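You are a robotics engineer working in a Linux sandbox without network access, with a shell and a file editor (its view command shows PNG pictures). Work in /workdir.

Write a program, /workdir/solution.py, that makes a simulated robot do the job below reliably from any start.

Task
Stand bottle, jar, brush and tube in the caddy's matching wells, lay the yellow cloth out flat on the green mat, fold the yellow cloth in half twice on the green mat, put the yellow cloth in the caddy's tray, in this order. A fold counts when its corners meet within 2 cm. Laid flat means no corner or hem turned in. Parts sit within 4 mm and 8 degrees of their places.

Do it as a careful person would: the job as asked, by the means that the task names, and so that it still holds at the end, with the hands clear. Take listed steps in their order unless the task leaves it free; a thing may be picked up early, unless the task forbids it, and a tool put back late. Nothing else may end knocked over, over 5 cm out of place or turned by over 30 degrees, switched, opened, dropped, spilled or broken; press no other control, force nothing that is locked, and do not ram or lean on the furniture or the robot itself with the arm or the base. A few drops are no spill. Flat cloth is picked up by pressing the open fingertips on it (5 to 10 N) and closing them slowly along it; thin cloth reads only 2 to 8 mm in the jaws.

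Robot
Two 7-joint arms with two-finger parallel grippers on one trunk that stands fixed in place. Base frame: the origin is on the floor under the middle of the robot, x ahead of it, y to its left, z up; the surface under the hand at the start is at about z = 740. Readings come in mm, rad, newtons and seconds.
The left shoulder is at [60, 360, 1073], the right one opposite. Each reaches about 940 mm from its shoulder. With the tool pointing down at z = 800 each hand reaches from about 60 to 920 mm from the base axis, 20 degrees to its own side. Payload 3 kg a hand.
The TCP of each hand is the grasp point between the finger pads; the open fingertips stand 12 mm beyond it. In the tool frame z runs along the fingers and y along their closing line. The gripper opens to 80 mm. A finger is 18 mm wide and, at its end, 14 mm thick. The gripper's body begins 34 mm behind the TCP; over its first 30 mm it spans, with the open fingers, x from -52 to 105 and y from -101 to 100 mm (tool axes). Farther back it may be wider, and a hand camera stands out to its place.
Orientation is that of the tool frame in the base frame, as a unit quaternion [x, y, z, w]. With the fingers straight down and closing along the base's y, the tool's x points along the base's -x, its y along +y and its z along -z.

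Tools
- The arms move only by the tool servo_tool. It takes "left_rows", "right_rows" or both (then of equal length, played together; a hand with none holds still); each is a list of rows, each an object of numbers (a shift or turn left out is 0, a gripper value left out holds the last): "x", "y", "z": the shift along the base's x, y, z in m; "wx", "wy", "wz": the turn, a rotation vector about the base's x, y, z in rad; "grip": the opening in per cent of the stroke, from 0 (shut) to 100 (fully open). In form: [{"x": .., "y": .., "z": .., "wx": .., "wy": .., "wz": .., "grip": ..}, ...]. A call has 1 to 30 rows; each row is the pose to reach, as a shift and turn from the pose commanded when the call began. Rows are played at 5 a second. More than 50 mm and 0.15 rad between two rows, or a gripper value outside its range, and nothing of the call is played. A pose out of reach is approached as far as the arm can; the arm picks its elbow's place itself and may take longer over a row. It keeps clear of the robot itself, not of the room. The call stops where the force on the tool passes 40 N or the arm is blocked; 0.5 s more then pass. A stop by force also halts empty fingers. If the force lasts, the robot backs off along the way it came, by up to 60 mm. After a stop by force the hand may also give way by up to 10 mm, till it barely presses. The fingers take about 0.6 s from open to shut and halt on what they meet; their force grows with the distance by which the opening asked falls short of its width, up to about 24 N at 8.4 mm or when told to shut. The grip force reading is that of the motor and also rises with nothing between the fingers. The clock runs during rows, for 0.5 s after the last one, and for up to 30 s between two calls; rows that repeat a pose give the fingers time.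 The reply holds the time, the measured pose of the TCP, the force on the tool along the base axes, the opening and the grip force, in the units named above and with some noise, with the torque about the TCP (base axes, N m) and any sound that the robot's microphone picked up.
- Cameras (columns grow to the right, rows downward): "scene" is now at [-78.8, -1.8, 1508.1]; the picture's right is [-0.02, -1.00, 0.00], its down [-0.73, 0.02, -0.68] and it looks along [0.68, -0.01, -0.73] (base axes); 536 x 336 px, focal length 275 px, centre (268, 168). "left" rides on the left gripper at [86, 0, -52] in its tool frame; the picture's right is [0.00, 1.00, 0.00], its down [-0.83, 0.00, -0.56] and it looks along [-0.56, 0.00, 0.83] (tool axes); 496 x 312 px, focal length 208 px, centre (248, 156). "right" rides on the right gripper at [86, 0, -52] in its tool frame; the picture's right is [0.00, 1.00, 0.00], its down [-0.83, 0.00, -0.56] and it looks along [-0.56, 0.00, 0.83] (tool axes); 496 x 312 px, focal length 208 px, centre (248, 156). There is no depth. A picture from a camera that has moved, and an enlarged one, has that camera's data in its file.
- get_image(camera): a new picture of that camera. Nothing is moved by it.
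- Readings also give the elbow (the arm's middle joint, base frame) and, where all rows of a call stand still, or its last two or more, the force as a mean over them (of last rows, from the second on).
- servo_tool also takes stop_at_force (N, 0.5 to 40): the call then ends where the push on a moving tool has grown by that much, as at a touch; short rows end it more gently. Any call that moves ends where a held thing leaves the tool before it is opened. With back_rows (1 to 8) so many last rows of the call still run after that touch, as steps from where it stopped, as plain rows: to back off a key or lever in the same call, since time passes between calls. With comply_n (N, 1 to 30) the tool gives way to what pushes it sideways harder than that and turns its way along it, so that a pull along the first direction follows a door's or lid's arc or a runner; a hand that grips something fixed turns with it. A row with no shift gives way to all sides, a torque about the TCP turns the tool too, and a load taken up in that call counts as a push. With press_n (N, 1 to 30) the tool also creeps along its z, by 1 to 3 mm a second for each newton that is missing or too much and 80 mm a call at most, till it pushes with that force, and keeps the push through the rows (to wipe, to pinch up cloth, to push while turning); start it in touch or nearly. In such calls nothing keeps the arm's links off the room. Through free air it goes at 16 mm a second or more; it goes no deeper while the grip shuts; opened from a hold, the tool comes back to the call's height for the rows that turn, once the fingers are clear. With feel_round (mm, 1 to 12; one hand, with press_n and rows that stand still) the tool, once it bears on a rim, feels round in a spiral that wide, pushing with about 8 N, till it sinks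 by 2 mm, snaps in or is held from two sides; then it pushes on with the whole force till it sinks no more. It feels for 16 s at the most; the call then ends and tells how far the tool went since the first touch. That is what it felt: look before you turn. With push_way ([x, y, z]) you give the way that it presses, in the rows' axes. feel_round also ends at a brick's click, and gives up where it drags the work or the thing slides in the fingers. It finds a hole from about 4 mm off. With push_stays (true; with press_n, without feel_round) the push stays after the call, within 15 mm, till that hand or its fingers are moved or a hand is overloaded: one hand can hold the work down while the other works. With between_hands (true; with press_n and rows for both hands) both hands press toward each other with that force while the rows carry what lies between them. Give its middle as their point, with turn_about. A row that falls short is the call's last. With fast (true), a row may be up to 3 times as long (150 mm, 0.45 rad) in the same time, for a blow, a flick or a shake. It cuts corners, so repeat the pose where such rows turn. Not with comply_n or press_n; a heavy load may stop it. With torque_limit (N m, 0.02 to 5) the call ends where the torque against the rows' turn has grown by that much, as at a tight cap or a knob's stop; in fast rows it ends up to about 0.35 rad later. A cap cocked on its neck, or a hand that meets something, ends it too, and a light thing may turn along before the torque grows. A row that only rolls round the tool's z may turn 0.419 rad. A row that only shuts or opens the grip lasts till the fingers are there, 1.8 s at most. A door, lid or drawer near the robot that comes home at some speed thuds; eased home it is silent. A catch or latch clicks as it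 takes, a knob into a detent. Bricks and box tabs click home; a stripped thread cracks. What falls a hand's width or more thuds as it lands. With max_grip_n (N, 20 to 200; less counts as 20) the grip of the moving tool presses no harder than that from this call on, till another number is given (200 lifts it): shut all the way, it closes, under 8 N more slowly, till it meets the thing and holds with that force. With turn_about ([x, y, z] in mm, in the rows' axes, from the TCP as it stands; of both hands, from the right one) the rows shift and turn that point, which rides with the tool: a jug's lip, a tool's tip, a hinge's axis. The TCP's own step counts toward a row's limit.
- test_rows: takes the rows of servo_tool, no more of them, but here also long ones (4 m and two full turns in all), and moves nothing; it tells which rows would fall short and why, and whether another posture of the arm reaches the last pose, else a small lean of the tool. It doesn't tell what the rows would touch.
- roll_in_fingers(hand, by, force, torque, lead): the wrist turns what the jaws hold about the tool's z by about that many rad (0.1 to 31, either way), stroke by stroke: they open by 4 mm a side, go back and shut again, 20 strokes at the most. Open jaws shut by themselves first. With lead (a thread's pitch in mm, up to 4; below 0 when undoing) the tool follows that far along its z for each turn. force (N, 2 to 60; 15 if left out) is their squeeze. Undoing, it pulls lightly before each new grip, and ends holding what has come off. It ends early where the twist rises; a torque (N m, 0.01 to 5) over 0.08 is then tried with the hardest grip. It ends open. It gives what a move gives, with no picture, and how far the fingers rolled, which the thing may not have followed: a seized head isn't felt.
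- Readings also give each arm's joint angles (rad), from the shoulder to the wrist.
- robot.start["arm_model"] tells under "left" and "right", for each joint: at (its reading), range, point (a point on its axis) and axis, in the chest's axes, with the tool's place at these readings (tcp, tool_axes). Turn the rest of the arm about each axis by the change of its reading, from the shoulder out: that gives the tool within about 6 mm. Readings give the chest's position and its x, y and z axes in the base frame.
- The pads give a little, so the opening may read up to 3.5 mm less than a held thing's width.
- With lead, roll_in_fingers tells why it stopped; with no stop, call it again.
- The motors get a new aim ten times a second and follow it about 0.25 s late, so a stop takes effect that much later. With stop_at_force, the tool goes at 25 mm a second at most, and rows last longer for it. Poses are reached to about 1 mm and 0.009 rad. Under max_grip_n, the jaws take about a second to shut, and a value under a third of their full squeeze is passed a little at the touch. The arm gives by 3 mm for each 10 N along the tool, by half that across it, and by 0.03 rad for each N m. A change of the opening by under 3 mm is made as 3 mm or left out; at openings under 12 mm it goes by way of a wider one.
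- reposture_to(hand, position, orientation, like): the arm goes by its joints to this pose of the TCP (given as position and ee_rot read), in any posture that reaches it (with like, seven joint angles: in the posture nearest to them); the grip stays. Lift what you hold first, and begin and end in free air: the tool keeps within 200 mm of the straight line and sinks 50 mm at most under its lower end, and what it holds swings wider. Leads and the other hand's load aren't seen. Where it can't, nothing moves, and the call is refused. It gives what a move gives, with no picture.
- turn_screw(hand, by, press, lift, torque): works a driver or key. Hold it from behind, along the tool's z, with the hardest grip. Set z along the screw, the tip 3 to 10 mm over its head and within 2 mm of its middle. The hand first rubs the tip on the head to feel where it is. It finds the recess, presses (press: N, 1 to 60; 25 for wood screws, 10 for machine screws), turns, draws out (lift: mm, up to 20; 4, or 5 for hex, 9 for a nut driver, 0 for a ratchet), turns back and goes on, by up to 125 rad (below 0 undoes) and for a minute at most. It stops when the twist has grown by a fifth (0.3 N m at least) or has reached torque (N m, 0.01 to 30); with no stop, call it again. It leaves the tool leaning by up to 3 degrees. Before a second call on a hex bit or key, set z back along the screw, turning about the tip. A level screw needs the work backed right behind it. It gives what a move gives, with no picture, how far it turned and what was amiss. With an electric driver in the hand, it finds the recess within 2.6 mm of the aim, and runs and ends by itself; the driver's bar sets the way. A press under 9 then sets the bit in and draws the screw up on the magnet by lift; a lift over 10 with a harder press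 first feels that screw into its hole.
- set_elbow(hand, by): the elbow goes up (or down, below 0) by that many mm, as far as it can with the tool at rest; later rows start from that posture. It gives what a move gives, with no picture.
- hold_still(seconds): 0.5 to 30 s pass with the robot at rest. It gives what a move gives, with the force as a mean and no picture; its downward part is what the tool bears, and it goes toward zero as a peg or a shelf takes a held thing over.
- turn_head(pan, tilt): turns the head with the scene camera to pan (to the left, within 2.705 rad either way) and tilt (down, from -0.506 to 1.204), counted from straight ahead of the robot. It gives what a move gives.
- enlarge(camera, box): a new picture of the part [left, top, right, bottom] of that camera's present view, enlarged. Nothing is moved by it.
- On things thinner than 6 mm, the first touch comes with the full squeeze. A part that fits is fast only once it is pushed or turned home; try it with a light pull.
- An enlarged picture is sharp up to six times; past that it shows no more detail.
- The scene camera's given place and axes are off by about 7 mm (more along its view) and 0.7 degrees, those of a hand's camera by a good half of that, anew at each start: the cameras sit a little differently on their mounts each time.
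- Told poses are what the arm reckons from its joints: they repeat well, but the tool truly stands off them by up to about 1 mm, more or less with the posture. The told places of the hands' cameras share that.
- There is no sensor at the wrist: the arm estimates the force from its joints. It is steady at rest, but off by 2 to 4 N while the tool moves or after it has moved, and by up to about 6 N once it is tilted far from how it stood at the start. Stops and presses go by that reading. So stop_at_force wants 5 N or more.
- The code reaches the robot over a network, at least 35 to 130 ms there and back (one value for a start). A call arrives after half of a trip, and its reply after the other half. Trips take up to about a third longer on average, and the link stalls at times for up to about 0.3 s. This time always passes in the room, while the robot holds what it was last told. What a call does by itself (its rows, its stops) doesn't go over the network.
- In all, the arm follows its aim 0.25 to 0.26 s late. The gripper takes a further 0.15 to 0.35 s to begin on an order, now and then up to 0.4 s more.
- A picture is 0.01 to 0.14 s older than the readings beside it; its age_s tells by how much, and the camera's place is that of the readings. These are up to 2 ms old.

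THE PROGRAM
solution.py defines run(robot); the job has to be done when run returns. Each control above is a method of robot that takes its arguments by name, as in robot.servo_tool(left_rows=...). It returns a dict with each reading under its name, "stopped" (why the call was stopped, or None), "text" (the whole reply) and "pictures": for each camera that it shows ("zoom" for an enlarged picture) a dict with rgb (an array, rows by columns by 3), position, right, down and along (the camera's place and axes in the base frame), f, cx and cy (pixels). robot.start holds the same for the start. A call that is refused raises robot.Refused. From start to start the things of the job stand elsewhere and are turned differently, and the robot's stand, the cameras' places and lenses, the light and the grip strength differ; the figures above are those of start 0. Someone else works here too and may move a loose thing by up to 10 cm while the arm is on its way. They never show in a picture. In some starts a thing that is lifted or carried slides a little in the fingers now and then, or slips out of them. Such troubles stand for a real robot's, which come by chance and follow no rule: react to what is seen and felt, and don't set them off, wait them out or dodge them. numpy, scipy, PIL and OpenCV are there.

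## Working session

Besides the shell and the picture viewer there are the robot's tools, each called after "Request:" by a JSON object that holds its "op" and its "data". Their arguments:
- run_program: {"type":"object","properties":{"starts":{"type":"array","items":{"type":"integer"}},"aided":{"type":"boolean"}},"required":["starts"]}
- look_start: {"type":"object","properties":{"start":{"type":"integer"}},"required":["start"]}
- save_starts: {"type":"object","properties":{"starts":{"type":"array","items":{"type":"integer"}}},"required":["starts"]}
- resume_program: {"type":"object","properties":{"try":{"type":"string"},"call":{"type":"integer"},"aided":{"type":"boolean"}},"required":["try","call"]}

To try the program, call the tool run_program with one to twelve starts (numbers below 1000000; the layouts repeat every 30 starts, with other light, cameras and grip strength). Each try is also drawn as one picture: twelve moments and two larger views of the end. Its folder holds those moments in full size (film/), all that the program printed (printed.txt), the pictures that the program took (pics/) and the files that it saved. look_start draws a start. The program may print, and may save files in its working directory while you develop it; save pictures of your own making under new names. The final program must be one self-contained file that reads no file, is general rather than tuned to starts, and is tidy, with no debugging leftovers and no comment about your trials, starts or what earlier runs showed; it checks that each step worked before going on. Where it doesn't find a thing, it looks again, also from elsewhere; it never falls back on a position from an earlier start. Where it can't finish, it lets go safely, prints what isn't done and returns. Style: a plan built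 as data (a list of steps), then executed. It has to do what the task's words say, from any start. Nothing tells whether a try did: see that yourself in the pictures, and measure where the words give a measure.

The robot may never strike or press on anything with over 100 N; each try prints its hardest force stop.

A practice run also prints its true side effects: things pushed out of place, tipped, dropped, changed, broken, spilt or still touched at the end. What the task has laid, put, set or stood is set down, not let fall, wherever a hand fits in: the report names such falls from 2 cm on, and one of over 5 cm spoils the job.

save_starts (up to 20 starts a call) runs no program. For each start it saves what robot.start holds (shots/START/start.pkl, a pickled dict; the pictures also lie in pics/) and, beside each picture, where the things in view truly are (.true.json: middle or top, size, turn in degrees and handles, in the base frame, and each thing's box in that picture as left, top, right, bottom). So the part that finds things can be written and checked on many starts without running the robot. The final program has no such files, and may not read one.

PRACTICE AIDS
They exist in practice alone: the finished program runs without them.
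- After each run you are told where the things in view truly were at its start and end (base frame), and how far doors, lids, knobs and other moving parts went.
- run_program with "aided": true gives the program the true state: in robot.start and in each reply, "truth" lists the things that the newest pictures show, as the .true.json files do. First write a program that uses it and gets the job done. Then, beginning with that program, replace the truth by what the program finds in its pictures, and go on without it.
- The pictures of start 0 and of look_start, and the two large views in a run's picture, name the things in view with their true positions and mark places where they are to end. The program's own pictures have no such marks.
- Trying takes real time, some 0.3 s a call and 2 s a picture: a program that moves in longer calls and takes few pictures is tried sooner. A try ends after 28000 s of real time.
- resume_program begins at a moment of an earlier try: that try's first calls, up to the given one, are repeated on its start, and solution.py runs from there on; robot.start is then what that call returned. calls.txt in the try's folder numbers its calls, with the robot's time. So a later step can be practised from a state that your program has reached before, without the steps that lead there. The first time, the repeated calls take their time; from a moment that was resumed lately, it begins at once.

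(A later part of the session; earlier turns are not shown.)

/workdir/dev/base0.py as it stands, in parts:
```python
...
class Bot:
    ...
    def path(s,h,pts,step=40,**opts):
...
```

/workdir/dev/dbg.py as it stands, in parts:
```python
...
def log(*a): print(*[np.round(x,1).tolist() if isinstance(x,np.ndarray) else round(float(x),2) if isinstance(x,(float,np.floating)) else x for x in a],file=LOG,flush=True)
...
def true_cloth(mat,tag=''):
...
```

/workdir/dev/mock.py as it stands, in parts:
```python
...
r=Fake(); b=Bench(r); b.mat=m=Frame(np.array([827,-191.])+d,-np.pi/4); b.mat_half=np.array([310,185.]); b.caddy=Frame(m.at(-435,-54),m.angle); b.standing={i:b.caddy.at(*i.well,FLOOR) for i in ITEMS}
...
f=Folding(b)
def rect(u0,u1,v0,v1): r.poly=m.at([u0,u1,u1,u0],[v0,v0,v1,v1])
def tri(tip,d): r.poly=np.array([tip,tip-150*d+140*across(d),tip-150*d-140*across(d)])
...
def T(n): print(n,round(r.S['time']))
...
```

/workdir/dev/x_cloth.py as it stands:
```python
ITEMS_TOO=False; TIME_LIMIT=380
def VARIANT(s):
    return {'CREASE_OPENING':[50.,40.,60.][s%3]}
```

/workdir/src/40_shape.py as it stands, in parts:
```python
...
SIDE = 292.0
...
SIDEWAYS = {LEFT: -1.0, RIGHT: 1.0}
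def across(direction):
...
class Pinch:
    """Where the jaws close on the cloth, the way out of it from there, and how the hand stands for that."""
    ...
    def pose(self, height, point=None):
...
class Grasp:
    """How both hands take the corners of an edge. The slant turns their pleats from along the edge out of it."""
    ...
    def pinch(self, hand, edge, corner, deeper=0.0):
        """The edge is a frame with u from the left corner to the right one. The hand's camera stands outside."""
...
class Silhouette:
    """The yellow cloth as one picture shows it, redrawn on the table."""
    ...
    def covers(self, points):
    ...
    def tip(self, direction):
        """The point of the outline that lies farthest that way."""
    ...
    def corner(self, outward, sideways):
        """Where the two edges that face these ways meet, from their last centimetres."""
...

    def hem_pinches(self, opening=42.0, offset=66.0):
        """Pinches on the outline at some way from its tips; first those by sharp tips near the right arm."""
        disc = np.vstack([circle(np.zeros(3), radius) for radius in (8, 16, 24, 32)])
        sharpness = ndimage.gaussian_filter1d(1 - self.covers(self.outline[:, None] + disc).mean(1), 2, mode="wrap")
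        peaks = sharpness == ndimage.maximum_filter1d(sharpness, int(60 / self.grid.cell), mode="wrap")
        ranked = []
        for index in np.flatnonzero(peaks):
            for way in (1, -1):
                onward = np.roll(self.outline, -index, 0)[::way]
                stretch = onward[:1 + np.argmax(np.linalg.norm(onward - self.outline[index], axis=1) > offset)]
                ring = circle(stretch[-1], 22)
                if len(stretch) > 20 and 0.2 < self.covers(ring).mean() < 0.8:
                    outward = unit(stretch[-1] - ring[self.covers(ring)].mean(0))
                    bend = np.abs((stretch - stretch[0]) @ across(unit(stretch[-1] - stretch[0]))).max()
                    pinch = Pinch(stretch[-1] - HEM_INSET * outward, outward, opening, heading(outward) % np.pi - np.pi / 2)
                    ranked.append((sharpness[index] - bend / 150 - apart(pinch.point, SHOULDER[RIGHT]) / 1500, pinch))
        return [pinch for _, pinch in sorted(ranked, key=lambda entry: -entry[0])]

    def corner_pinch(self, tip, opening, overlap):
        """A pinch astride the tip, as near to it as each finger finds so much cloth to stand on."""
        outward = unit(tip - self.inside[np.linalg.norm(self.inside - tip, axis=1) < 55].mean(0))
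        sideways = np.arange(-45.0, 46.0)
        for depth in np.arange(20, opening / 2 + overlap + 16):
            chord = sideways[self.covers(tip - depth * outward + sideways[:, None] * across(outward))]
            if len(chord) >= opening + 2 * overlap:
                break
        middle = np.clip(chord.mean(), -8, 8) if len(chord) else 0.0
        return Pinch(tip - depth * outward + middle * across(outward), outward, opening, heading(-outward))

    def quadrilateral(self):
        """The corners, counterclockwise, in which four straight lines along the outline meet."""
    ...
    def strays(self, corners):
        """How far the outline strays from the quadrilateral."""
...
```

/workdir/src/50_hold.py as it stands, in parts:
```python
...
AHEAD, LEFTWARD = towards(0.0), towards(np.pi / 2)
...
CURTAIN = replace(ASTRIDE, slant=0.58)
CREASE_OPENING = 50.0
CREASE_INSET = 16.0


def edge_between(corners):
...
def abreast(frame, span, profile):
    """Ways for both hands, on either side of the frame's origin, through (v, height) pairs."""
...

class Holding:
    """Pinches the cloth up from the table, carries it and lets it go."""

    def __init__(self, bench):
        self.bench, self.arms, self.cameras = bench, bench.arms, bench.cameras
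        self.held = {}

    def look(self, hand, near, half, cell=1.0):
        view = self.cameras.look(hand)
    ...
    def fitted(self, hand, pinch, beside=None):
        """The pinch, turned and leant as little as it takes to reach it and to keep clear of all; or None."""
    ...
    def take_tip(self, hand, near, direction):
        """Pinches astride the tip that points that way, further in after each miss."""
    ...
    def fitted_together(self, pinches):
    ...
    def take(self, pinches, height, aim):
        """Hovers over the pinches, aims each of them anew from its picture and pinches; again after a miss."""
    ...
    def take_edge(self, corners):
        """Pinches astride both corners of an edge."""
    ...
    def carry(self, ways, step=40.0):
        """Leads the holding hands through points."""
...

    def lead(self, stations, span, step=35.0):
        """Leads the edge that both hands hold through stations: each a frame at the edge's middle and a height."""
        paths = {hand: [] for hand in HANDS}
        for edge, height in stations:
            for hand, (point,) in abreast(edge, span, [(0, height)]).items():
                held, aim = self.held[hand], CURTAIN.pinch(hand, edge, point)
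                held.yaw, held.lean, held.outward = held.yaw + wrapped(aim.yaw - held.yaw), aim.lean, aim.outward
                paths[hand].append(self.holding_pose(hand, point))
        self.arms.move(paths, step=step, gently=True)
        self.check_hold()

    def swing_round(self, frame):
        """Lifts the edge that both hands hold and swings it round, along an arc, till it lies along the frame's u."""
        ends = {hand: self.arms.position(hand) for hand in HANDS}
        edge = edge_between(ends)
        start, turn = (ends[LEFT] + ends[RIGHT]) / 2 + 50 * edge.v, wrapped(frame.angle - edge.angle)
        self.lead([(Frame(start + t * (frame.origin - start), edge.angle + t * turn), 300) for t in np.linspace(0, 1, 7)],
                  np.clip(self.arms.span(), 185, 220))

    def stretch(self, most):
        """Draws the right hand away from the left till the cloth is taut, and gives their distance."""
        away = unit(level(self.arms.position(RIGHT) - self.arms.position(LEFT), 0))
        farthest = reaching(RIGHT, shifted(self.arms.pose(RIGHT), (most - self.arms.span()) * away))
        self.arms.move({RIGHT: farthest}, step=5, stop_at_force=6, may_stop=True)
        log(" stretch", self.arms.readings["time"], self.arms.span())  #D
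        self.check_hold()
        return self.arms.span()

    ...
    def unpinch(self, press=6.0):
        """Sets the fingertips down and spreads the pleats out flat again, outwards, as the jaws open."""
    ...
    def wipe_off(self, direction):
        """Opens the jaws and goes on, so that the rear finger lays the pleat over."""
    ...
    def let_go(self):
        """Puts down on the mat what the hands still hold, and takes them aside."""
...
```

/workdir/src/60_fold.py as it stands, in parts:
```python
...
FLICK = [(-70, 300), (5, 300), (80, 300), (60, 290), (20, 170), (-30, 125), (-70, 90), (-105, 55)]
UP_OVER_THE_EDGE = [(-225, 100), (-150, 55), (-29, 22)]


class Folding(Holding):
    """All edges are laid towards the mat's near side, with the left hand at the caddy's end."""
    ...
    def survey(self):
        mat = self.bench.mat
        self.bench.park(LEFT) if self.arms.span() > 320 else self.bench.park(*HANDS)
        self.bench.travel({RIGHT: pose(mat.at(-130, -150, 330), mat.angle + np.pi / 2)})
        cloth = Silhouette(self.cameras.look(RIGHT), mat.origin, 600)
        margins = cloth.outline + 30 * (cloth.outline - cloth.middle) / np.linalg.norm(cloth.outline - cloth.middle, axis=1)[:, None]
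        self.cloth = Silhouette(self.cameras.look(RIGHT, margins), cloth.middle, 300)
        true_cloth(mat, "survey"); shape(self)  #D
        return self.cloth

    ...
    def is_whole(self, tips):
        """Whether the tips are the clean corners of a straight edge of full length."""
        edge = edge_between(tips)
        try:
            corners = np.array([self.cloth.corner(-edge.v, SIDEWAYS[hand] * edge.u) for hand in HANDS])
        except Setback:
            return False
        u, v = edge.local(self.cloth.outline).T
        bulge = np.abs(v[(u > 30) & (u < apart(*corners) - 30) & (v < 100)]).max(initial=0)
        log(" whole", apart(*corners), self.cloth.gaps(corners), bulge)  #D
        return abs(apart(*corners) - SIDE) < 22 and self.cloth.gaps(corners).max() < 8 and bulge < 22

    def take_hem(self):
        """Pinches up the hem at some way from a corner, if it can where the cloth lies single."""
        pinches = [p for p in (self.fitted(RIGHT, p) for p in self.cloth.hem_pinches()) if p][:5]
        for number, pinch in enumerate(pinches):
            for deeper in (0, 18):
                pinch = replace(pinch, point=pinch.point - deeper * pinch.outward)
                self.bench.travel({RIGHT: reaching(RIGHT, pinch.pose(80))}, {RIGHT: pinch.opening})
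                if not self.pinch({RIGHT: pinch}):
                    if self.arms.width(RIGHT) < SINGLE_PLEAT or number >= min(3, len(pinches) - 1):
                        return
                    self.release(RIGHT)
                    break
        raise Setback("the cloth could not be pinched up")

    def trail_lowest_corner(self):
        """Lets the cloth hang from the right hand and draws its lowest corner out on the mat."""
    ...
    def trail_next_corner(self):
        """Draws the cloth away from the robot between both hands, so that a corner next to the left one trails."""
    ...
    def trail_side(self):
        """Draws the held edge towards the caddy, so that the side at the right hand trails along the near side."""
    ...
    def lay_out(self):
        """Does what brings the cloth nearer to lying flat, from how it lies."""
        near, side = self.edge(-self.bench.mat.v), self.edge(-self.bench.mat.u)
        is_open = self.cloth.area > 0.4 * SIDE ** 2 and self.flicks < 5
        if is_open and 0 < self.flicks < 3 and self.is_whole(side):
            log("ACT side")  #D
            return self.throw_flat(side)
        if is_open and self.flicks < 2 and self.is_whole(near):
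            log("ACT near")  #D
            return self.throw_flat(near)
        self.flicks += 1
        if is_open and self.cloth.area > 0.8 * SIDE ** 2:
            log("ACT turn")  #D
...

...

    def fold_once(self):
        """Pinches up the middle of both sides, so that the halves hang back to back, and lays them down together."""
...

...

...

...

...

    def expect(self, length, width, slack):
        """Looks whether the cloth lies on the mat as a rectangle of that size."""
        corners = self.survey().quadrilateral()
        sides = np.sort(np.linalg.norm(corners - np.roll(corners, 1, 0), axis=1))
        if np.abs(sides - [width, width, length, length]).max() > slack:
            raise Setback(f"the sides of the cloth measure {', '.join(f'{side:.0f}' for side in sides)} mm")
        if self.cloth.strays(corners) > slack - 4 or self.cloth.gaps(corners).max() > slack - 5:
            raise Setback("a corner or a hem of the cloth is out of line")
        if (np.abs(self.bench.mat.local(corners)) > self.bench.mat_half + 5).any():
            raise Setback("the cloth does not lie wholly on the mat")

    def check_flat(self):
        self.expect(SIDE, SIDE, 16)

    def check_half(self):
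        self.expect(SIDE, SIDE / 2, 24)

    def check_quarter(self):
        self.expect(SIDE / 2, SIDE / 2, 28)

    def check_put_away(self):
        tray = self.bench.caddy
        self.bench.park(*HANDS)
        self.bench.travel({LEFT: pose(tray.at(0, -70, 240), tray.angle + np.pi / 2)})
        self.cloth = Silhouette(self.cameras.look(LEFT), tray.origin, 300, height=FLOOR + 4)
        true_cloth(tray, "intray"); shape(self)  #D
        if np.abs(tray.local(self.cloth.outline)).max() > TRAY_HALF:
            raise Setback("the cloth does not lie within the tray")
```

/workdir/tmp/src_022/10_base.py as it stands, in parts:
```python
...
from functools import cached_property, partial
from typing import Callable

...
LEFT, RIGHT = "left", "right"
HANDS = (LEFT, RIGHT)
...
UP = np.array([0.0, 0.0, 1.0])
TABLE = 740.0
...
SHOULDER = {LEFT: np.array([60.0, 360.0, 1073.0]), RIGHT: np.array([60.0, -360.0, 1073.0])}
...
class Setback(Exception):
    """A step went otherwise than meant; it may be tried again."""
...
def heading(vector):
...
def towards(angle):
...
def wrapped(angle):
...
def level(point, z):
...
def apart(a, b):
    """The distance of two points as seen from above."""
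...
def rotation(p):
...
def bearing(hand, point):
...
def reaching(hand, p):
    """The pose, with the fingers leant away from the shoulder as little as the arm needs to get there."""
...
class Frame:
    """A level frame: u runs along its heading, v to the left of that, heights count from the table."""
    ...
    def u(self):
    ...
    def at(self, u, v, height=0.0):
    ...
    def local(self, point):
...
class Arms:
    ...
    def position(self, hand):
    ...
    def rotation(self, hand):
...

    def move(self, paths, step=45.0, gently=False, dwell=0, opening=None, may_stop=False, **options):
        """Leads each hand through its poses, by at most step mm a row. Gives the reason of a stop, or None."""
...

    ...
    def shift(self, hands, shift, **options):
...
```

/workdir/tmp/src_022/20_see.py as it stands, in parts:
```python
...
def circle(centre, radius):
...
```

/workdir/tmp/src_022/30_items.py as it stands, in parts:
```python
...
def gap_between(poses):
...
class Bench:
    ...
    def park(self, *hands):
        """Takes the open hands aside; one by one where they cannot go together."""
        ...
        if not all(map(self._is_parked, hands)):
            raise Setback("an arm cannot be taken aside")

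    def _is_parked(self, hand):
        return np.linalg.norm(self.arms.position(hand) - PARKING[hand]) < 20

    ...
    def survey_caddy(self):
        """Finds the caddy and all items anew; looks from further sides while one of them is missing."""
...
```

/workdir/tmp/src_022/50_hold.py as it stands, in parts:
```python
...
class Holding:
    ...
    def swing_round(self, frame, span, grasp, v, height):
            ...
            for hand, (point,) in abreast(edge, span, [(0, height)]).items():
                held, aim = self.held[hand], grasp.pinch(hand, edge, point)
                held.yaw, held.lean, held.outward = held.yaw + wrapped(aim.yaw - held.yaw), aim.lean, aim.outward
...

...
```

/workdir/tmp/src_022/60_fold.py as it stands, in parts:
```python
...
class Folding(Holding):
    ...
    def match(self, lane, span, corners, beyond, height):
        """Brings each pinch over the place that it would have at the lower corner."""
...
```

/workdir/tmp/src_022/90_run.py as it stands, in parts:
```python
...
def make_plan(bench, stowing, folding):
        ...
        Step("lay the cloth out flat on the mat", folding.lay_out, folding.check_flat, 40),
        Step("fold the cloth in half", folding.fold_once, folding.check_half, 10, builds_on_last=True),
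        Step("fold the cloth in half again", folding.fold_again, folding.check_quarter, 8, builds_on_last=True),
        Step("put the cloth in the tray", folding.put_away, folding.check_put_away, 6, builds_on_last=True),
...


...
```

```bash
cd /workdir; ls -t runs | head -2; cat runs/$(ls -t runs | head -1)/log.txt | cut -c1-170 | tail -42
```

```text
024_start7
023_start1
 spot bottle [-53.7, 51.0] 0.43
 spot jar [52.3, -49.5] 0.79
 spot brush [-48.1, -56.5] 0.76
 spot tube [45.3, 50.9] 0.76
  TRUE survey #8 [[-261, -173, 5], [28, -162, 1], [24, 121, 2], [-233, 72, 1]] 0.94 18.0
 shape [[-271.0, -171.0], [22.0, -164.0], [20.0, 125.0], [-259.0, 109.0]] sides [293.0, 289.0, 279.0, 280.0] stray 21 gaps [6.0, 1.0, 11.0, 29.0] trueoff [10.0, 6.0, 5.0,
rub 28.77 [-231.8, 82.8] -1.56
  TRUE rub 0 #9 [[-261, -173, 5], [28, -162, 1], [24, 121, 2], [-218, 57, 0]] 0.9 17.0
[-216.4, 70.1] 15.6 [-0.9, 2.9, 8.1]
  TRUE rub 1 #10 [[-261, -173, 5], [29, -163, 1], [24, 121, 2], [-204, 42, 0]] 0.86 21.0
[-201.9, 55.9] 15.8 [-1.0, 4.2, 7.1]
  TRUE rub 2 #11 [[-262, -172, 5], [29, -163, 1], [23, 122, 2], [-190, 28, 0]] 0.81 27.0
[-188.1, 41.9] 15.7 [-0.3, 2.9, 6.9]
  TRUE rub 3 #12 [[-260, -172, 5], [29, -163, 1], [23, 122, 1], [-175, 15, 0]] 0.76 35.0
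[-173.4, 28.3] 15.5 [0.6, 3.4, 8.0]
  TRUE survey #14 [[-260, -172, 5], [28, -163, 1], [23, 122, 1], [-189, 17, 1]] 0.8 32.0
 shape [[-275.0, -171.0], [22.0, -164.0], [21.0, 145.0], [-234.0, 49.0]] sides [297.0, 309.0, 272.0, 224.0] stray 35 gaps [11.0, 1.0, 31.0, 40.0] trueoff [15.0, 6.0, 23.0
rub 27.42 [-203.8, 28.1] -1.39
  TRUE rub 0 #15 [[-260, -172, 5], [28, -163, 1], [23, 122, 1], [-171, 8, 1]] 0.78 34.0
[-186.6, 18.0] 14.7 [0.2, 2.4, 6.5]
  TRUE rub 1 #16 [[-260, -172, 5], [28, -163, 1], [21, 122, 1], [-154, -4, 1]] 0.74 35.0
[-169.8, 6.4] 14.6 [-0.3, 2.8, 8.0]
  TRUE rub 2 #17 [[-260, -169, 5], [28, -163, 1], [21, 123, 1], [-138, -16, 1]] 0.7 37.0
[-153.3, -5.7] 14.8 [-0.1, 1.9, 8.4]
  TRUE rub 3 #18 [[-258, -165, 5], [31, -165, 1], [18, 124, 1], [-121, -27, 1]] 0.65 39.0
[-136.8, -16.5] 14.7 [-0.2, 2.8, 8.0]
  TRUE survey #20 [[-258, -165, 4], [31, -165, 1], [18, 124, 1], [-121, -25, 1]] 0.67 38.0
 shape [[-271.0, -168.0], [27.0, -168.0], [20.0, 122.0], [-173.0, 93.0]] sides [298.0, 290.0, 196.0, 279.0] stray 77 gaps [10.0, 1.0, 9.0, 56.0] trueoff [13.0, 5.0, 3.0, 
rub 35.13 [-150.6, 55.2] 1.33
STOP 270.7 stopped in row 4 (left hand): the force on the tool passed its limit at 40 N (the readings
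  TRUE rub 0 #21 [[-258, -165, 4], [31, -165, 1], [19, 123, 1], [-120, -25, 1]] 0.66 38.0
[-146.9, 51.5] 12.7 [0.2, 0.8, 0.2]
  TRUE rub 1 #22 [[-257, -166, 4], [31, -165, 1], [18, 124, 1], [-121, -27, 1]] 0.65 38.0
[-137.0, 40.7] 12.7 [3.1, 11.0, 11.2]
STOP 273.1 stopped in row 2 (left hand): the force on the tool passed its limit at 40 N (the readings
  TRUE rub 2 #23 [[-258, -167, 4], [31, -165, 1], [18, 124, 1], [-120, -28, 1]] 0.65 38.0
[-135.8, 37.5] 12.6 [-1.1, -0.9, -2.0]
STOP 274.4 stopped in row 4 (left hand): the force on the tool passed its limit at 40 N (the readings
  TRUE rub 3 #24 [[-258, -167, 4], [31, -165, 1], [18, 124, 1], [-120, -28, 1]] 0.64 38.0
[-132.0, 36.3] 12.6 [-1.7, -0.7, 0.2]
  TRUE survey #26 [[-258, -167, 4], [31, -165, 1], [20, 124, 1], [-121, -25, 1]] 0.66 38.0
 shape [[-271.0, -168.0], [26.0, -167.0], [23.0, 121.0], [-176.0, 86.0]] sides [297.0, 288.0, 202.0, 271.0] stray 83 gaps [10.0, 1.0, 9.0, 62.0] trueoff [13.0, 5.0, 4.0, 
```

```bash
cd /workdir && cat > dev/throws.py <<'E'
import sys,re,glob,ast,numpy as np
for run in sys.argv[1:]:
  for d in sorted(glob.glob(f'/workdir/runs/{run}_*'),key=lambda d:int(re.findall(r'start(\d+)',d)[0])):
    prev=None; pre=None; land=None; act=''
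    for l in open(d+'/log.txt'):
        if l.startswith('ACT'): act=l.split()[1]
        m=re.match(r'\s+TRUE (\w+) #(\d+) (\[\[.*\]\]) ([\d.]+)',l)
        if not m: continue
        c=np.array(ast.literal_eval(m[3])); o=float(m[4])
        if m[1]=='preflick': pre=c; land=None
        elif m[1]=='landed': land=c
        elif m[1]=='survey':
            if pre is not None:
                low=np.argsort(pre[:,2])[:2]; low=low[np.argsort(c[low,0])]; top=np.argsort(pre[:,2])[2:]
                def short(c,i): return int(413-np.linalg.norm(c[i,:2]-c[(i+2)%4,:2]))
                print(d.split('/')[-1][:12].ljust(12),act[:5].ljust(5),'before',prev[1],[short(prev[0],i) for i in low],'hang',pre[low].tolist(),'after #'+m[2],o,[short(c,i) for i in low])
            prev=(c,o); pre=None
E
python dev/throws.py 021 022 023 | sed 's/, /,/g;s/_start/:/' 
```

```text
022:0   near  before 0.84 [43,20] hang [[-274,-66,25],[15,-39,29]] after #26 0.94 [7,13]
022:0   near  before 0.8 [38,98] hang [[-267,-89,43],[8,-78,28]] after #57 0.92 [20,4]
022:0   near  before 0.92 [20,4] hang [[-269,-75,44],[16,-65,25]] after #64 0.98 [6,3]
022:2   near  before 0.73 [83,64] hang [[-270,-57,41],[14,-46,24]] after #43 0.97 [6,0]
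022:4   near  before 0.62 [98,142] hang [[-252,-55,19],[29,-70,57]] after #26 0.94 [13,8]
022:4   side  before 0.94 [8,13] hang [[-255,-42,48],[20,-51,48]] after #33 0.96 [6,2]
022:7   near  before 0.72 [109,99] hang [[-286,-81,27],[3,-66,10]] after #26 0.97 [-3,8]
022:8   near  before 0.7 [94,106] hang [[-272,-92,45],[1,-62,30]] after #25 0.96 [2,7]
022:12  near  before 0.69 [107,62] hang [[-267,-37,70],[18,-37,32]] after #37 0.96 [32,1]
022:12  side  before 0.96 [1,32] hang [[-265,-71,35],[10,-51,43]] after #44 0.94 [0,33]
022:12  near  before 0.85 [45,56] hang [[-233,-81,55],[14,-67,43]] after #57 0.88 [71,0]
023:0   near  before 0.51 [58,298] hang [[-286,-72,60],[0,-54,39]] after #29 0.93 [1,21]
023:1   near  before 0.68 [14,98] hang [[-281,-63,50],[-4,-71,31]] after #33 0.96 [0,10]
023:3   near  before 0.68 [63,213] hang [[-243,-49,62],[16,-49,43]] after #43 0.24 [204,139]
023:4   near  before 0.64 [98,199] hang [[-263,-72,46],[6,-94,24]] after #42 0.75 [55,122]
023:4   near  before 0.75 [55,122] hang [[-265,-75,52],[5,-91,32]] after #51 0.96 [15,5]
023:5   near  before 0.65 [32,178] hang [[-275,-30,59],[-7,-61,61]] after #37 0.93 [10,85]
023:5   side  before 0.93 [85,10] hang [[-231,-74,39],[32,-59,54]] after #46 0.95 [86,11]
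023:7   near  before 0.67 [25,179] hang [[-262,-17,50],[1,-75,64]] after #29 0.91 [7,96]
023:7   side  before 0.91 [96,7] hang [[-221,-81,32],[43,-74,57]] after #36 0.94 [62,3]
023:7   near  before 0.77 [2,175] hang [[-278,-25,51],[-1,-52,49]] after #50 0.95 [0,13]
023:8   near  before 0.66 [58,158] hang [[-225,-111,59],[-9,-59,52]] after #56 0.28 [192,171]
023:12  near  before 0.59 [20,149] hang [[-275,-55,38],[11,-38,43]] after #31 0.97 [1,12]
023:12  near  before 0.7 [50,189] hang [[-265,-67,53],[7,-25,42]] after #47 0.95 [27,5]
023:12  side  before 0.95 [5,27] hang [[-265,-79,37],[-10,-75,40]] after #58 0.95 [4,86]
023:12  side  before 0.95 [86,4] hang [[-229,-50,47],[35,-61,63]] after #65 0.94 [18,6]
```

```bash
cd /workdir && python dev/vo.py 023 3 500 185 12:31,47,65 4:51,56 0:29
```

```text
(no output)
```

View /workdir/tmp/s.png

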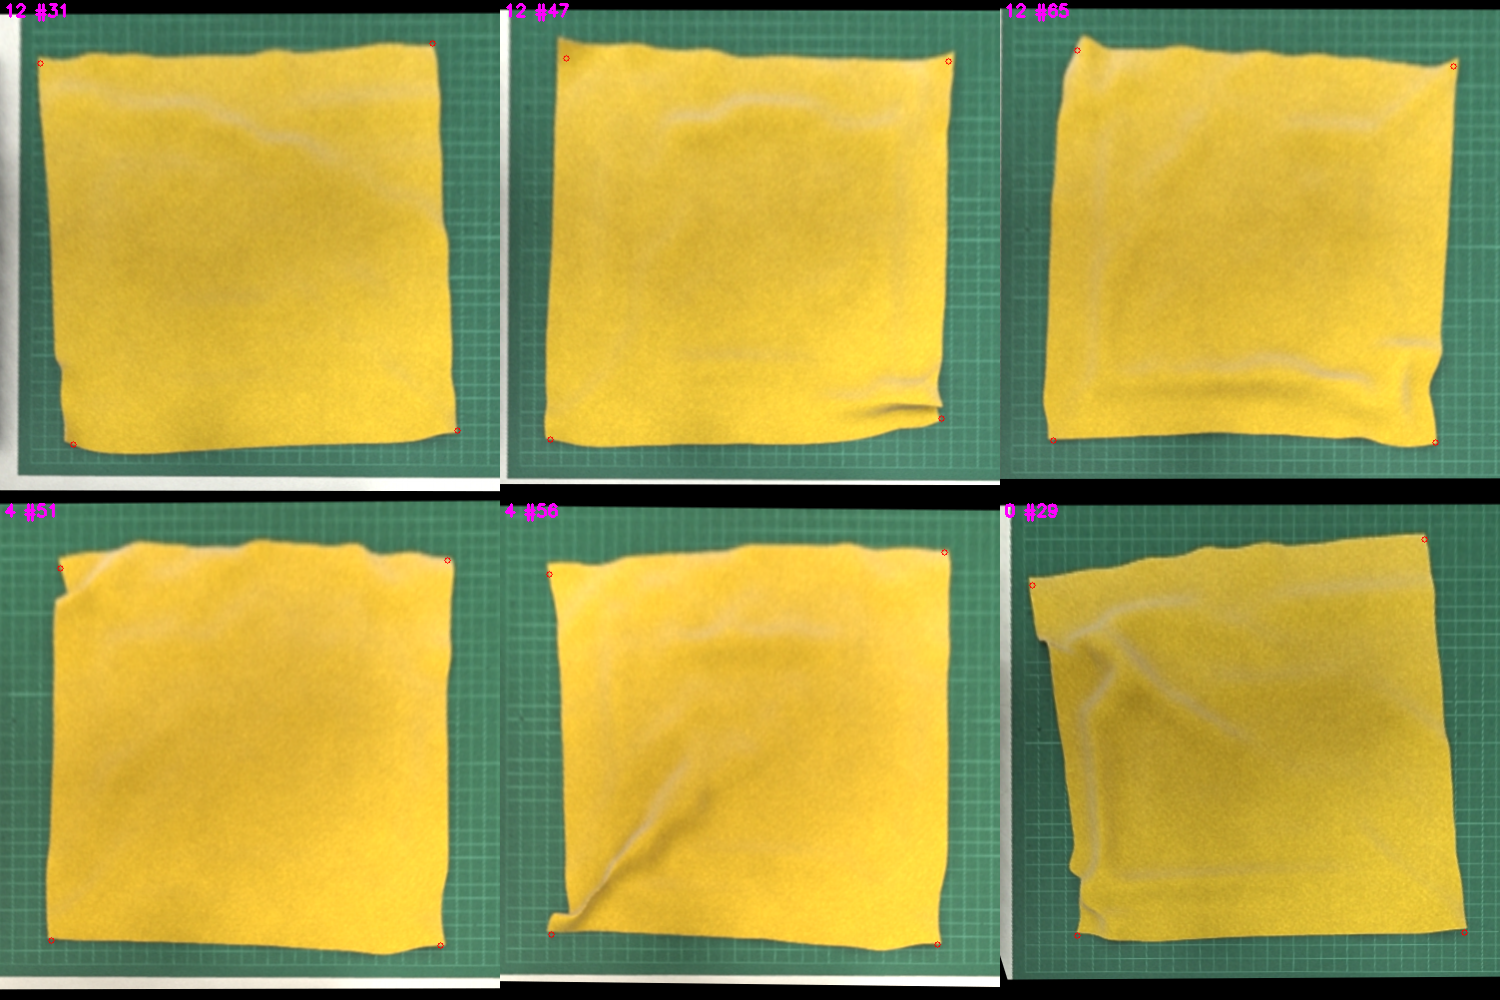

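```bash
cd /workdir && for s in 0 1 7; do echo == $s; awk '/DONE.*flat/{f=1} /DONE.*in half$/{exit} f' runs/023_start$s/log.txt | grep -E "TRUE|pinch" | cut -c1-200; done; python dev/vt.py 023 3 520 0:32,33,34 1:36,37,38
```

```text
== 0
  TRUE aim #30 [[-295, 109, 4], [-262, -151, 1], [26, -148, 6], [-4, 143, 1]] 0.93 18.0
  TRUE aim #31 [[-295, 109, 4], [-262, -151, 1], [26, -148, 6], [-4, 143, 1]] 0.93 18.0
  TRUE pinched #32 [[-291, 102, 4], [-261, -140, 1], [29, -130, 5], [2, 127, 1]] 0.86 19.0
 pinch left 162.7 [-259.9, -20.0] 50.0 lean 0.0 z 14.4 w 2.4 24.4 OK
 pinch right 162.7 [-6.0, -4.9] 50.0 lean -0.12 z 14.9 w 2.4 23.6 OK
  TRUE preedge #33 [[-270, -216, 33], [-262, -238, 38], [28, -246, 32], [21, -223, 30]] 0.13 176.0
  TRUE drawn #34 [[-277, -151, 1], [-267, -151, 6], [25, -159, 6], [19, -158, 3]] 0.48 24.0
  TRUE survey #36 [[-277, -151, 1], [-267, -150, 4], [25, -158, 6], [18, -158, 3]] 0.5 13.0
== 1
  TRUE aim #34 [[-286, 117, 3], [-254, -173, 2], [25, -155, 6], [7, 133, 1]] 0.96 11.0
  TRUE aim #35 [[-286, 117, 3], [-254, -173, 2], [25, -155, 6], [7, 133, 1]] 0.96 11.0
  TRUE pinched #36 [[-284, 99, 2], [-259, -156, 2], [30, -134, 6], [11, 120, 1]] 0.87 27.0
 pinch left 188.4 [-253.8, -28.8] 40.0 lean 0.0 z 14.6 w 2.4 23.5 OK
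 pinch right 188.4 [-1.2, -9.6] 40.0 lean -0.24 z 16.2 w 2.4 23.9 OK
  TRUE preedge #37 [[-274, -221, 29], [-265, -231, 31], [19, -219, 35], [17, -209, 30]] 0.09 176.0
  TRUE drawn #38 [[-274, -156, 1], [-268, -157, 5], [22, -153, 7], [21, -151, 1]] 0.47 23.0
  TRUE survey #40 [[-261, -156, 1], [-254, -156, 5], [32, -122, 8], [32, -121, 2]] 0.5 10.0
== 7
  TRUE aim #51 [[-282, 123, 3], [-269, -164, 6], [22, -158, 4], [4, 127, 6]] 0.95 11.0
  TRUE aim #52 [[-282, 123, 3], [-269, -164, 6], [22, -158, 4], [4, 127, 6]] 0.95 11.0
  TRUE pinched #53 [[-279, 107, 3], [-268, -148, 7], [23, -147, 4], [10, 110, 6]] 0.87 19.0
 pinch left 294.0 [-258.9, -21.6] 40.0 lean 0.0 z 14.2 w 2.2 42.8 OK
 pinch right 294.0 [-1.5, -19.6] 40.0 lean -0.12 z 14.6 w 2.2 43.4 OK
  TRUE preedge #54 [[-273, -217, 32], [-267, -249, 36], [23, -247, 34], [7, -223, 34]] 0.14 176.0
  TRUE drawn #55 [[-274, -155, 1], [-268, -158, 9], [25, -157, 5], [19, -156, 1]] 0.48 23.0
  TRUE survey #57 [[-266, -156, 1], [-260, -160, 10], [33, -136, 5], [26, -137, 1]] 0.51 10.0
```

View /workdir/tmp/s.png

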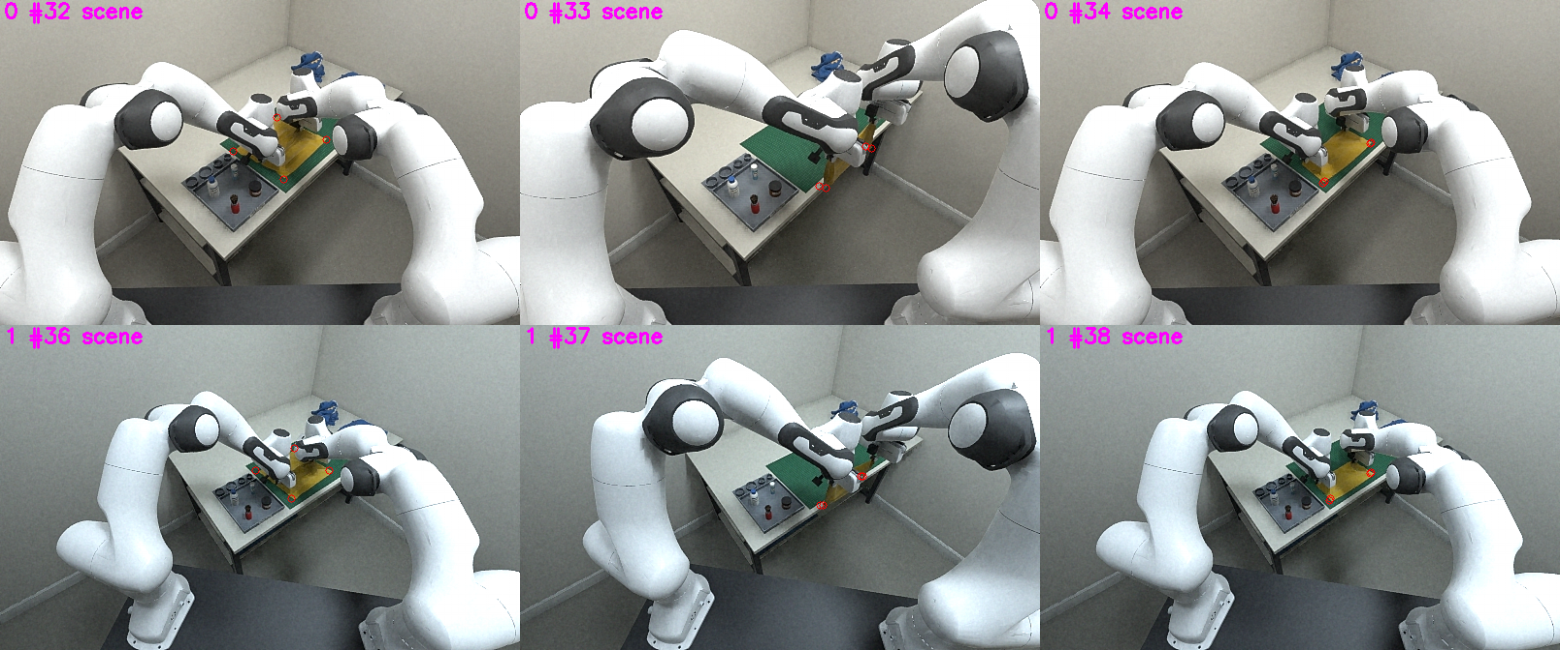

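```bash
cd /workdir && cp -r src tmp/src_023 && python - <<'E'
import re
def sub(f,a,b,n=1):
    s=open(f).read(); assert s.count(a)>=1,(f,a); open(f,'w').write(s.replace(a,b) if n==0 else s.replace(a,b,n))
def between(f,a,b,new):
    s=open(f).read(); i=s.index(a); j=s.index(b,i) if b else len(s); open(f,'w').write(s[:i]+new+s[j:])
B,S,I,H,K,F='src/10_base.py','src/20_see.py','src/30_items.py','src/40_shape.py','src/50_hold.py','src/60_fold.py'
sub(B,'''    def move(self, paths,''','''    def unwind(self, hand):
        """Gives an arm its plain posture back where the upper arm has rolled away from it. Only in free air."""
        if abs(self.readings[f"{hand}_joint angles"][2]) > 0.45:
            p = self.pose(hand)
            plain = [bearing(hand, p), 0.0, 0.0, 2.1, 0.0, 1.0, float(bearing(hand, p) - p[5])]
            with suppress(self.robot.Refused):
                self.readings = self.robot.reposture_to(hand=hand, position=p[:3].tolist(),
                                                        orientation=rotation(p).as_quat().tolist(), like=plain)
            log(" unwound", hand, self.readings["time"], np.array(self.readings[f"{hand}_joint angles"]))  #D

    def move(self, paths,''')
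sub(I,'''            raise Setback("an arm cannot be taken aside")
''','''            raise Setback("an arm cannot be taken aside")
        for hand in hands:
            self.arms.unwind(hand)
''')
# outline: sharpness, generic pinches
between(H,'''    def hem_pinches''','''        peaks =''','''    def sharpness(self, points):
        """How much of the ground around each point is bare: a half on an edge, three quarters on a corner."""
        disc = np.vstack([circle(np.zeros(3), radius) for radius in (8, 16, 24, 32)])
        return 1 - self.covers(points[:, None] + disc).mean(1)

    def hem_pinches(self, opening=42.0, offset=66.0):
        """Pinches on the outline at some way from its tips; first those by sharp tips near the right arm."""
        sharpness = ndimage.gaussian_filter1d(self.sharpness(self.outline), 2, mode="wrap")
''')
sub(H,'''    def corner_pinch(''','''    def inner_pinches(self, opening=42.0):
        """Pinches well within the outline, in all directions; first those near the right arm."""
        depth = ndimage.distance_transform_edt(self.mask)[self.mask] * self.grid.cell
        points = self.inside[depth > min(25, depth.max() - 5)]
        points = points[np.argsort(np.linalg.norm(points - SHOULDER[RIGHT], axis=1))[::len(points) // 6 + 1]]
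        return [Pinch(point, across(towards(yaw)), opening, yaw)
                for point in points for yaw in bearing(RIGHT, point) + np.array([0.0, 0.8, -0.8, 1.6])]

    def corner_pinch(''')
sub(K,'''CREASE_OPENING = 50.0
CREASE_INSET = 16.0
''','''LONG_CREASE = Grasp(0.0, (16.0, 0.0), 50.0, 0.0)
SHORT_CREASE = Grasp(0.0, (19.0, 0.0), 60.0, 0.2)
''')
sub(K,'''class Holding:''','''def arc(start, end, height):
    """Stations from one frame to another."""
    turn = wrapped(end.angle - start.angle)
    return [(Frame(start.origin + t * (end.origin - start.origin), start.angle + t * turn), height)
            for t in np.linspace(0, 1, 7)]


class Holding:''')
sub(K,'''def lead(self, stations, span, step=35.0):''','''def lead(self, stations, span, step=35.0, grasp=CURTAIN):''')
sub(K,'CURTAIN.pinch(hand, edge, point)','grasp.pinch(hand, edge, point)')
between(K,'''    def swing_round''','''    def stretch''','''    def held_edge(self):
        """The frame at the middle between the hands."""
        ends = {hand: self.arms.position(hand) for hand in HANDS}
        return Frame((ends[LEFT] + ends[RIGHT]) / 2, edge_between(ends).angle)

    def swing_round(self, frame):
        """Lifts the edge that both hands hold and swings it round till it lies along the frame's u."""
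        edge = self.held_edge()
        self.lead(arc(Frame(edge.at(0, 50), edge.angle), frame, 300), np.clip(self.arms.span(), 185, 220))

''')
sub(F,'''        cloth = Silhouette(self.cameras.look(RIGHT), mat.origin, 600)''','''        self.arms.unwind(RIGHT)
        cloth = Silhouette(self.cameras.look(RIGHT), mat.origin, 600)''')
between(F,'''        u, v = edge.local(self.cloth.outline).T''','''    def take_hem''','''        line = np.linspace(*corners, 15)[2:-2]
        is_straight = self.cloth.covers(line + 24 * edge.v).all() and not self.cloth.covers(line - 26 * edge.v).any()
        log(" whole", apart(*corners), self.cloth.gaps(corners), is_straight)  #D
        return is_straight and -48 < apart(*corners) - SIDE < 25 and self.cloth.gaps(corners).max() < 11

''')
sub(F,'''        pinches = [p for p in (self.fitted(RIGHT, p) for p in self.cloth.hem_pinches()) if p][:5]
''','''        choices = self.cloth.hem_pinches() + self.cloth.inner_pinches()
        pinches = list(islice(filter(None, (self.fitted(RIGHT, pinch) for pinch in choices)), 5))
''')
sub(B,'from typing','from itertools import islice\nfrom typing')
between(F,'''    def fold_once''','''    def expect''','''    def crease(self, grasp, quarter_turns):
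        """The frame of a line that halves the cloth, and the pinches on its ends."""
        corners = np.roll(self.corners(self.cloth), quarter_turns, 0)
        ends = {LEFT: (corners[0] + corners[3]) / 2, RIGHT: (corners[1] + corners[2]) / 2}
        return edge_between(ends), {hand: grasp.pinch(hand, edge_between(ends), ends[hand]) for hand in HANDS}

    def fold(self, grasp, quarter_turns):
        """Lifts the crease, so that the halves hang back to back, and draws them up over the table's edge together."""
        lane = self.lane(-150)
        crease, pinches = self.crease(grasp, quarter_turns)

        def aim(hand, pinch, attempt):
            cloth = self.look(hand, pinch.point, 200)
            corners = [cloth.corner(sign * crease.v, SIDEWAYS[hand] * crease.u) for sign in (-1, 1)]
            return replace(grasp.pinch(hand, crease, np.mean(corners, 0)), opening=grasp.opening + 4 * attempt)

        self.flicks = MOST_FLICKS
        self.take(pinches, 160, aim)
        span = self.arms.span()
        self.carry({hand: [level(self.arms.position(hand), TABLE + 175)] for hand in HANDS}, step=20)
        self.cameras.look("scene"); true_cloth(self.bench.mat, "lifted")  #D
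        self.lead(arc(self.held_edge(), Frame(lane.at(0, UP_OVER_THE_EDGE[0][0]), lane.angle), 175), span, 25, grasp)
        self.cameras.look("scene"); true_cloth(self.bench.mat, "preedge")  #D
        self.carry(abreast(lane, span, UP_OVER_THE_EDGE), step=20)
        self.cameras.look("scene"); true_cloth(self.bench.mat, "drawn")  #D
        self.wipe_off(lane.v)

    def take_back(self):
        """Pinches up the packet just behind its last crease."""
        def behind_crease(cloth, attempt=0):
            _, _, right, left = self.corners(cloth)
            crease = Frame((left + right) / 2, heading(right - left))
            return Pinch(crease.at(0, -BACK_INSET - 2 * attempt), crease.v, BACK_OPENING + 4 * attempt, crease.angle)

        def aim(hand, pinch, attempt):
            self.arms.shift([hand], -45 * towards(pinch.yaw))
            return behind_crease(self.look(hand, pinch.point, 200), attempt)

        self.take({RIGHT: behind_crease(self.cloth)}, 170, aim)

    def put_away(self):
        """Takes the packet by its back, turns it on the mat and draws it over the rim into the tray."""
        self.bench.survey_caddy()
        self.bench.park(LEFT)
        self.take_back()
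        tray, held, start = self.bench.caddy, self.held[RIGHT], self.arms.position(RIGHT)
        turn = arc(Frame(start - 45 * held.outward, held.yaw), Frame(tray.at(270, -8), tray.angle + np.pi / 2), 28)
        self.arms.move({RIGHT: [reaching(RIGHT, pose(frame.at(0, 45, height), frame.angle)) for frame, height in turn]},
                       step=15, gently=True)
        self.cameras.look("scene"); true_cloth(self.bench.mat, "turned")  #D
        held.yaw, held.lean, held.outward = turn[-1][0].angle, 0.0, -tray.u
        self.carry({RIGHT: [tray.at(u, -8, height) for u, height in ((200, 32), (150, 62), (30, 62), (-28, 34))]}, step=15)
        self.cameras.look("scene"); true_cloth(self.bench.mat, "drawn")  #D
        self.unpinch()

''')
sub(F,'''UP_OVER_THE_EDGE = [(-225, 100), (-150, 55), (-29, 22)]
''','''UP_OVER_THE_EDGE = [(-225, 100), (-150, 55), (-29, 22)]
MOST_FLICKS = 5
BACK_INSET, BACK_OPENING = 40.0, 48.0
''')
sub(F,'self.flicks < 5','self.flicks < MOST_FLICKS')
between(F,'''    def expect''','''    def check_put_away''','''    def expect(self, length, width, slack):
        """Looks whether the cloth lies on the mat as a rectangle of that size, and gives its corners."""
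        corners = self.survey().quadrilateral()
        sides = np.sort(np.linalg.norm(corners - np.roll(corners, 1, 0), axis=1))
        if np.abs(sides - [width, width, length, length]).max() > slack:
            raise Setback(f"the sides of the cloth measure {', '.join(f'{side:.0f}' for side in sides)} mm")
        if self.cloth.strays(corners) > slack - 2:
            raise Setback("a hem of the cloth is out of line")
        if (np.abs(self.bench.mat.local(corners)) > self.bench.mat_half + 5).any():
            raise Setback("the cloth does not lie wholly on the mat")
        return corners

    def check_flat(self):
        corners = self.expect(SIDE, SIDE, 20)
        tips = np.array([self.cloth.tip(corner - self.cloth.middle) for corner in corners])
        gaps = self.cloth.gaps(corners)
        log(" sharp", self.cloth.sharpness(tips) * 100)  #D
        if ((gaps > 16) | ((gaps > 9) & (self.cloth.sharpness(tips) < 0.66))).any():
            raise Setback("a corner of the cloth is turned in")
        self.fitted_together(self.crease(LONG_CREASE, 0)[1])

    def check_half(self):
        self.expect(SIDE, SIDE / 2, 24)
        self.fitted_together(self.crease(SHORT_CREASE, 1)[1])

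    def check_quarter(self):
        self.expect(SIDE / 2, SIDE / 2, 28)

''')
R='src/90_run.py'
sub(R,'folding.fold_once,','partial(folding.fold, LONG_CREASE, 0),')
sub(R,'folding.fold_again,','partial(folding.fold, SHORT_CREASE, 1),')
E
cat > dev/mock_script.py <<'E'
DBG['bench']=b
r.reposture_to=lambda **k: dict(r.S)
b.survey_caddy=lambda:None
b.park(*HANDS); rect(-80,80,-80,50); f.survey(); f.take_hem(); n=f.trail_lowest_corner(); tri(n-20*LEFTWARD,LEFTWARD); f.take_tip(LEFT,n,LEFTWARD); r.taut=330
n=f.trail_next_corner(); tri(n+20*AHEAD+20*LEFTWARD,-AHEAD); f.take_tip(RIGHT,n,-AHEAD); r.taut=240; f.trail_side(); T('spread')
rect(-265,27,-160,120); f.survey(); f.lay_out(); T('near'); rect(-271,21,-148,144); f.check_flat(); f.lay_out(); T('side'); f.flicks=3; f.survey(); r.taut=274; f.lay_out(); T('turn')
f.survey(); f.fold(LONG_CREASE,0); T('fold1')
for u,v in((-150,-8),(-140,0),(-130,10),(-120,20)):
    rect(u-146,u+146,v-146,v)
    try: f.check_half(); print(u,v,{h:(round(p.yaw,2),p.lean) for h,p in f.fitted_together(f.crease(SHORT_CREASE,1)[1]).items()})
    except Setback as e: print(u,v,e)
rect(-296,-4,-154,-8); f.check_half()
f.fold(SHORT_CREASE,1); T('fold2'); rect(-223,-77,-157,-11); f.check_quarter(); f.put_away(); T('tray'); rect(-508,-362,-127,19); f.check_put_away()
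f.take_hem(); print(f.held); f.trail_lowest_corner(); f.let_go()
rect(-290,0,-148,142); f.survey(); f.take_edge(f.edge(-m.v)); f.swing_round(f.lane(-145)); f.let_go(); T('letgo2')
E
dev/build.sh dev/x_cloth.py && python dev/mock.py && python dev/mock.py 0 70 && python dev/mock.py -70 70
```

```text
  ! ['<module>', 'trail_side', 'unpinch', 'shift', 'move'] gap 91 room 0 []
spread 71
near 102
side 135
turn 166
fold1 196
-150 -8 the cloth lies out of reach
-140 0 the cloth lies out of reach
-130 10 the cloth lies out of reach
-120 20 the cloth lies out of reachTraceback (most recent call last):
  File "/workdir/dev/mock.py", line 50, in <module>
    exec(open('/workdir/dev/mock_script.py').read())
    ~~~~^^^^^^^^^^^^^^^^^^^^^^^^^^^^^^^^^^^^^^^^^^^^
  File "<string>", line 12, in <module>
  File "<string>", line 1413, in check_half
  File "<string>", line 1060, in fitted_together
Setback: the cloth lies out of reach
```

```bash
cd /workdir && cat > tmp/t.py <<'E'
import sys; sys.path.insert(0,'/workdir/dev')
from off import *
import ik
for d in ((0,0),(0,70),(-35,35)):
  m=Frame(np.array([827,-191.])+d,-np.pi/4)
  def slack(hand,p):
    axis = rotation(p).apply(UP); arm = p[:3] - 207 * axis - SHOULDER[hand]; along = arm @ axis
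    return 700-np.hypot(np.linalg.norm(arm - along * axis) - 88, along)
  for u,v in ((-150,-8),(-160,-30),(-140,0)):
    o=[]
    for ll,lr in ((0,0),(0,.2),(0,.4),(.1,.1),(.1,.3),(.2,.2),(.26,.26),(0,.5),(-.1,.5)):
        L=pose(m.at(u,v-19,14),m.angle-np.pi/2,ll,m.angle-np.pi/2); R=pose(m.at(u,v-146+19,14),m.angle+np.pi/2,lr,m.angle+np.pi/2)
        o.append(f"{ll},{lr}: r{slack(LEFT,L):.0f} g{gap_between({LEFT:L,RIGHT:R}):.0f}")
    print(d,u,v,' | '.join(o))
E
python tmp/t.py; cat dev/arms.py | head -40
```

```text
(0, 0) -150 -8 0,0: r-13 g-15 | 0,0.2: r-13 g5 | 0,0.4: r-13 g13 | 0.1,0.1: r-16 g3 | 0.1,0.3: r-16 g14 | 0.2,0.2: r-20 g12 | 0.26,0.26: r-23 g17 | 0,0.5: r-13 g19 | -0.1,0.5: r-10 g13
(0, 0) -160 -30 0,0: r0 g-13 | 0,0.2: r0 g5 | 0,0.4: r0 g13 | 0.1,0.1: r-3 g3 | 0.1,0.3: r-3 g14 | 0.2,0.2: r-7 g12 | 0.26,0.26: r-9 g17 | 0,0.5: r0 g19 | -0.1,0.5: r2 g13
(0, 0) -140 0 0,0: r-24 g-16 | 0,0.2: r-24 g5 | 0,0.4: r-24 g13 | 0.1,0.1: r-27 g3 | 0.1,0.3: r-27 g14 | 0.2,0.2: r-32 g12 | 0.26,0.26: r-35 g17 | 0,0.5: r-24 g19 | -0.1,0.5: r-21 g13
(0, 70) -150 -8 0,0: r25 g-21 | 0,0.2: r25 g5 | 0,0.4: r25 g13 | 0.1,0.1: r21 g3 | 0.1,0.3: r21 g14 | 0.2,0.2: r15 g12 | 0.26,0.26: r11 g17 | 0,0.5: r25 g19 | -0.1,0.5: r29 g13
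(0, 70) -160 -30 0,0: r40 g-19 | 0,0.2: r40 g5 | 0,0.4: r40 g13 | 0.1,0.1: r36 g3 | 0.1,0.3: r36 g14 | 0.2,0.2: r30 g12 | 0.26,0.26: r27 g17 | 0,0.5: r40 g19 | -0.1,0.5: r43 g13
(0, 70) -140 0 0,0: r14 g-21 | 0,0.2: r14 g5 | 0,0.4: r14 g13 | 0.1,0.1: r9 g3 | 0.1,0.3: r9 g14 | 0.2,0.2: r3 g12 | 0.26,0.26: r-0 g17 | 0,0.5: r14 g19 | -0.1,0.5: r18 g13
(-35, 35) -150 -8 0,0: r35 g-16 | 0,0.2: r35 g5 | 0,0.4: r35 g13 | 0.1,0.1: r32 g3 | 0.1,0.3: r32 g14 | 0.2,0.2: r27 g12 | 0.26,0.26: r24 g17 | 0,0.5: r35 g19 | -0.1,0.5: r38 g13
(-35, 35) -160 -30 0,0: r48 g-14 | 0,0.2: r48 g5 | 0,0.4: r48 g13 | 0.1,0.1: r45 g3 | 0.1,0.3: r45 g14 | 0.2,0.2: r41 g12 | 0.26,0.26: r39 g17 | 0,0.5: r48 g19 | -0.1,0.5: r51 g13
(-35, 35) -140 0 0,0: r24 g-16 | 0,0.2: r24 g5 | 0,0.4: r24 g13 | 0.1,0.1: r20 g3 | 0.1,0.3: r20 g14 | 0.2,0.2: r16 g12 | 0.26,0.26: r13 g17 | 0,0.5: r24 g19 | -0.1,0.5: r27 g13
import sys; sys.path.insert(0,'/workdir/dev')
from ik import fk,ik,AM
import numpy as np
def parts(h,q):
    X,R,P,A=fk(h,np.array(q),True); z=R[:,2]
    J7=X-207*z; W=P[4]+A[4]*((P[5]-P[4])@A[4]); E=P[3]
    seg=lambda a,b:np.linspace(a,b,12)
    return dict(fore=seg(E,W-60*A[4]),bulgeP=seg(W+70*A[5],W+70*A[5]-150*A[4]),bulgeM=seg(W-70*A[5],W-70*A[5]-150*A[4]),wrist=seg(W,J7),tool=seg(J7-50*z,X-100*z),bar=seg(X-65*z-75*R[:,1],X-65*z+75*R[:,1]),cam=seg(X-60*z,X-60*z+90*R[:,0]))
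def dists(ql,qr):
    L,R=parts('left',ql),parts('right',qr)
    return sorted((round(float(np.linalg.norm(a[:,None]-b,axis=2).min())),i,j) for i,a in L.items() for j,b in R.items())
if __name__=='__main__':
    from off import load,glob
    for s,k in [(s,-1) for s in (0,12,14,9,8,10)]+[(0,10),(12,12),(14,10),(9,10),(0,12)]:
        f=sorted(glob.glob(f'/workdir/runs/018_start{s}/views/*.pkl'))[k]; S=load(f).state
        print(s,k,S['left_position'],S['right_position'],dists(S['left_joint angles'],S['right_joint angles'])[:4])
```

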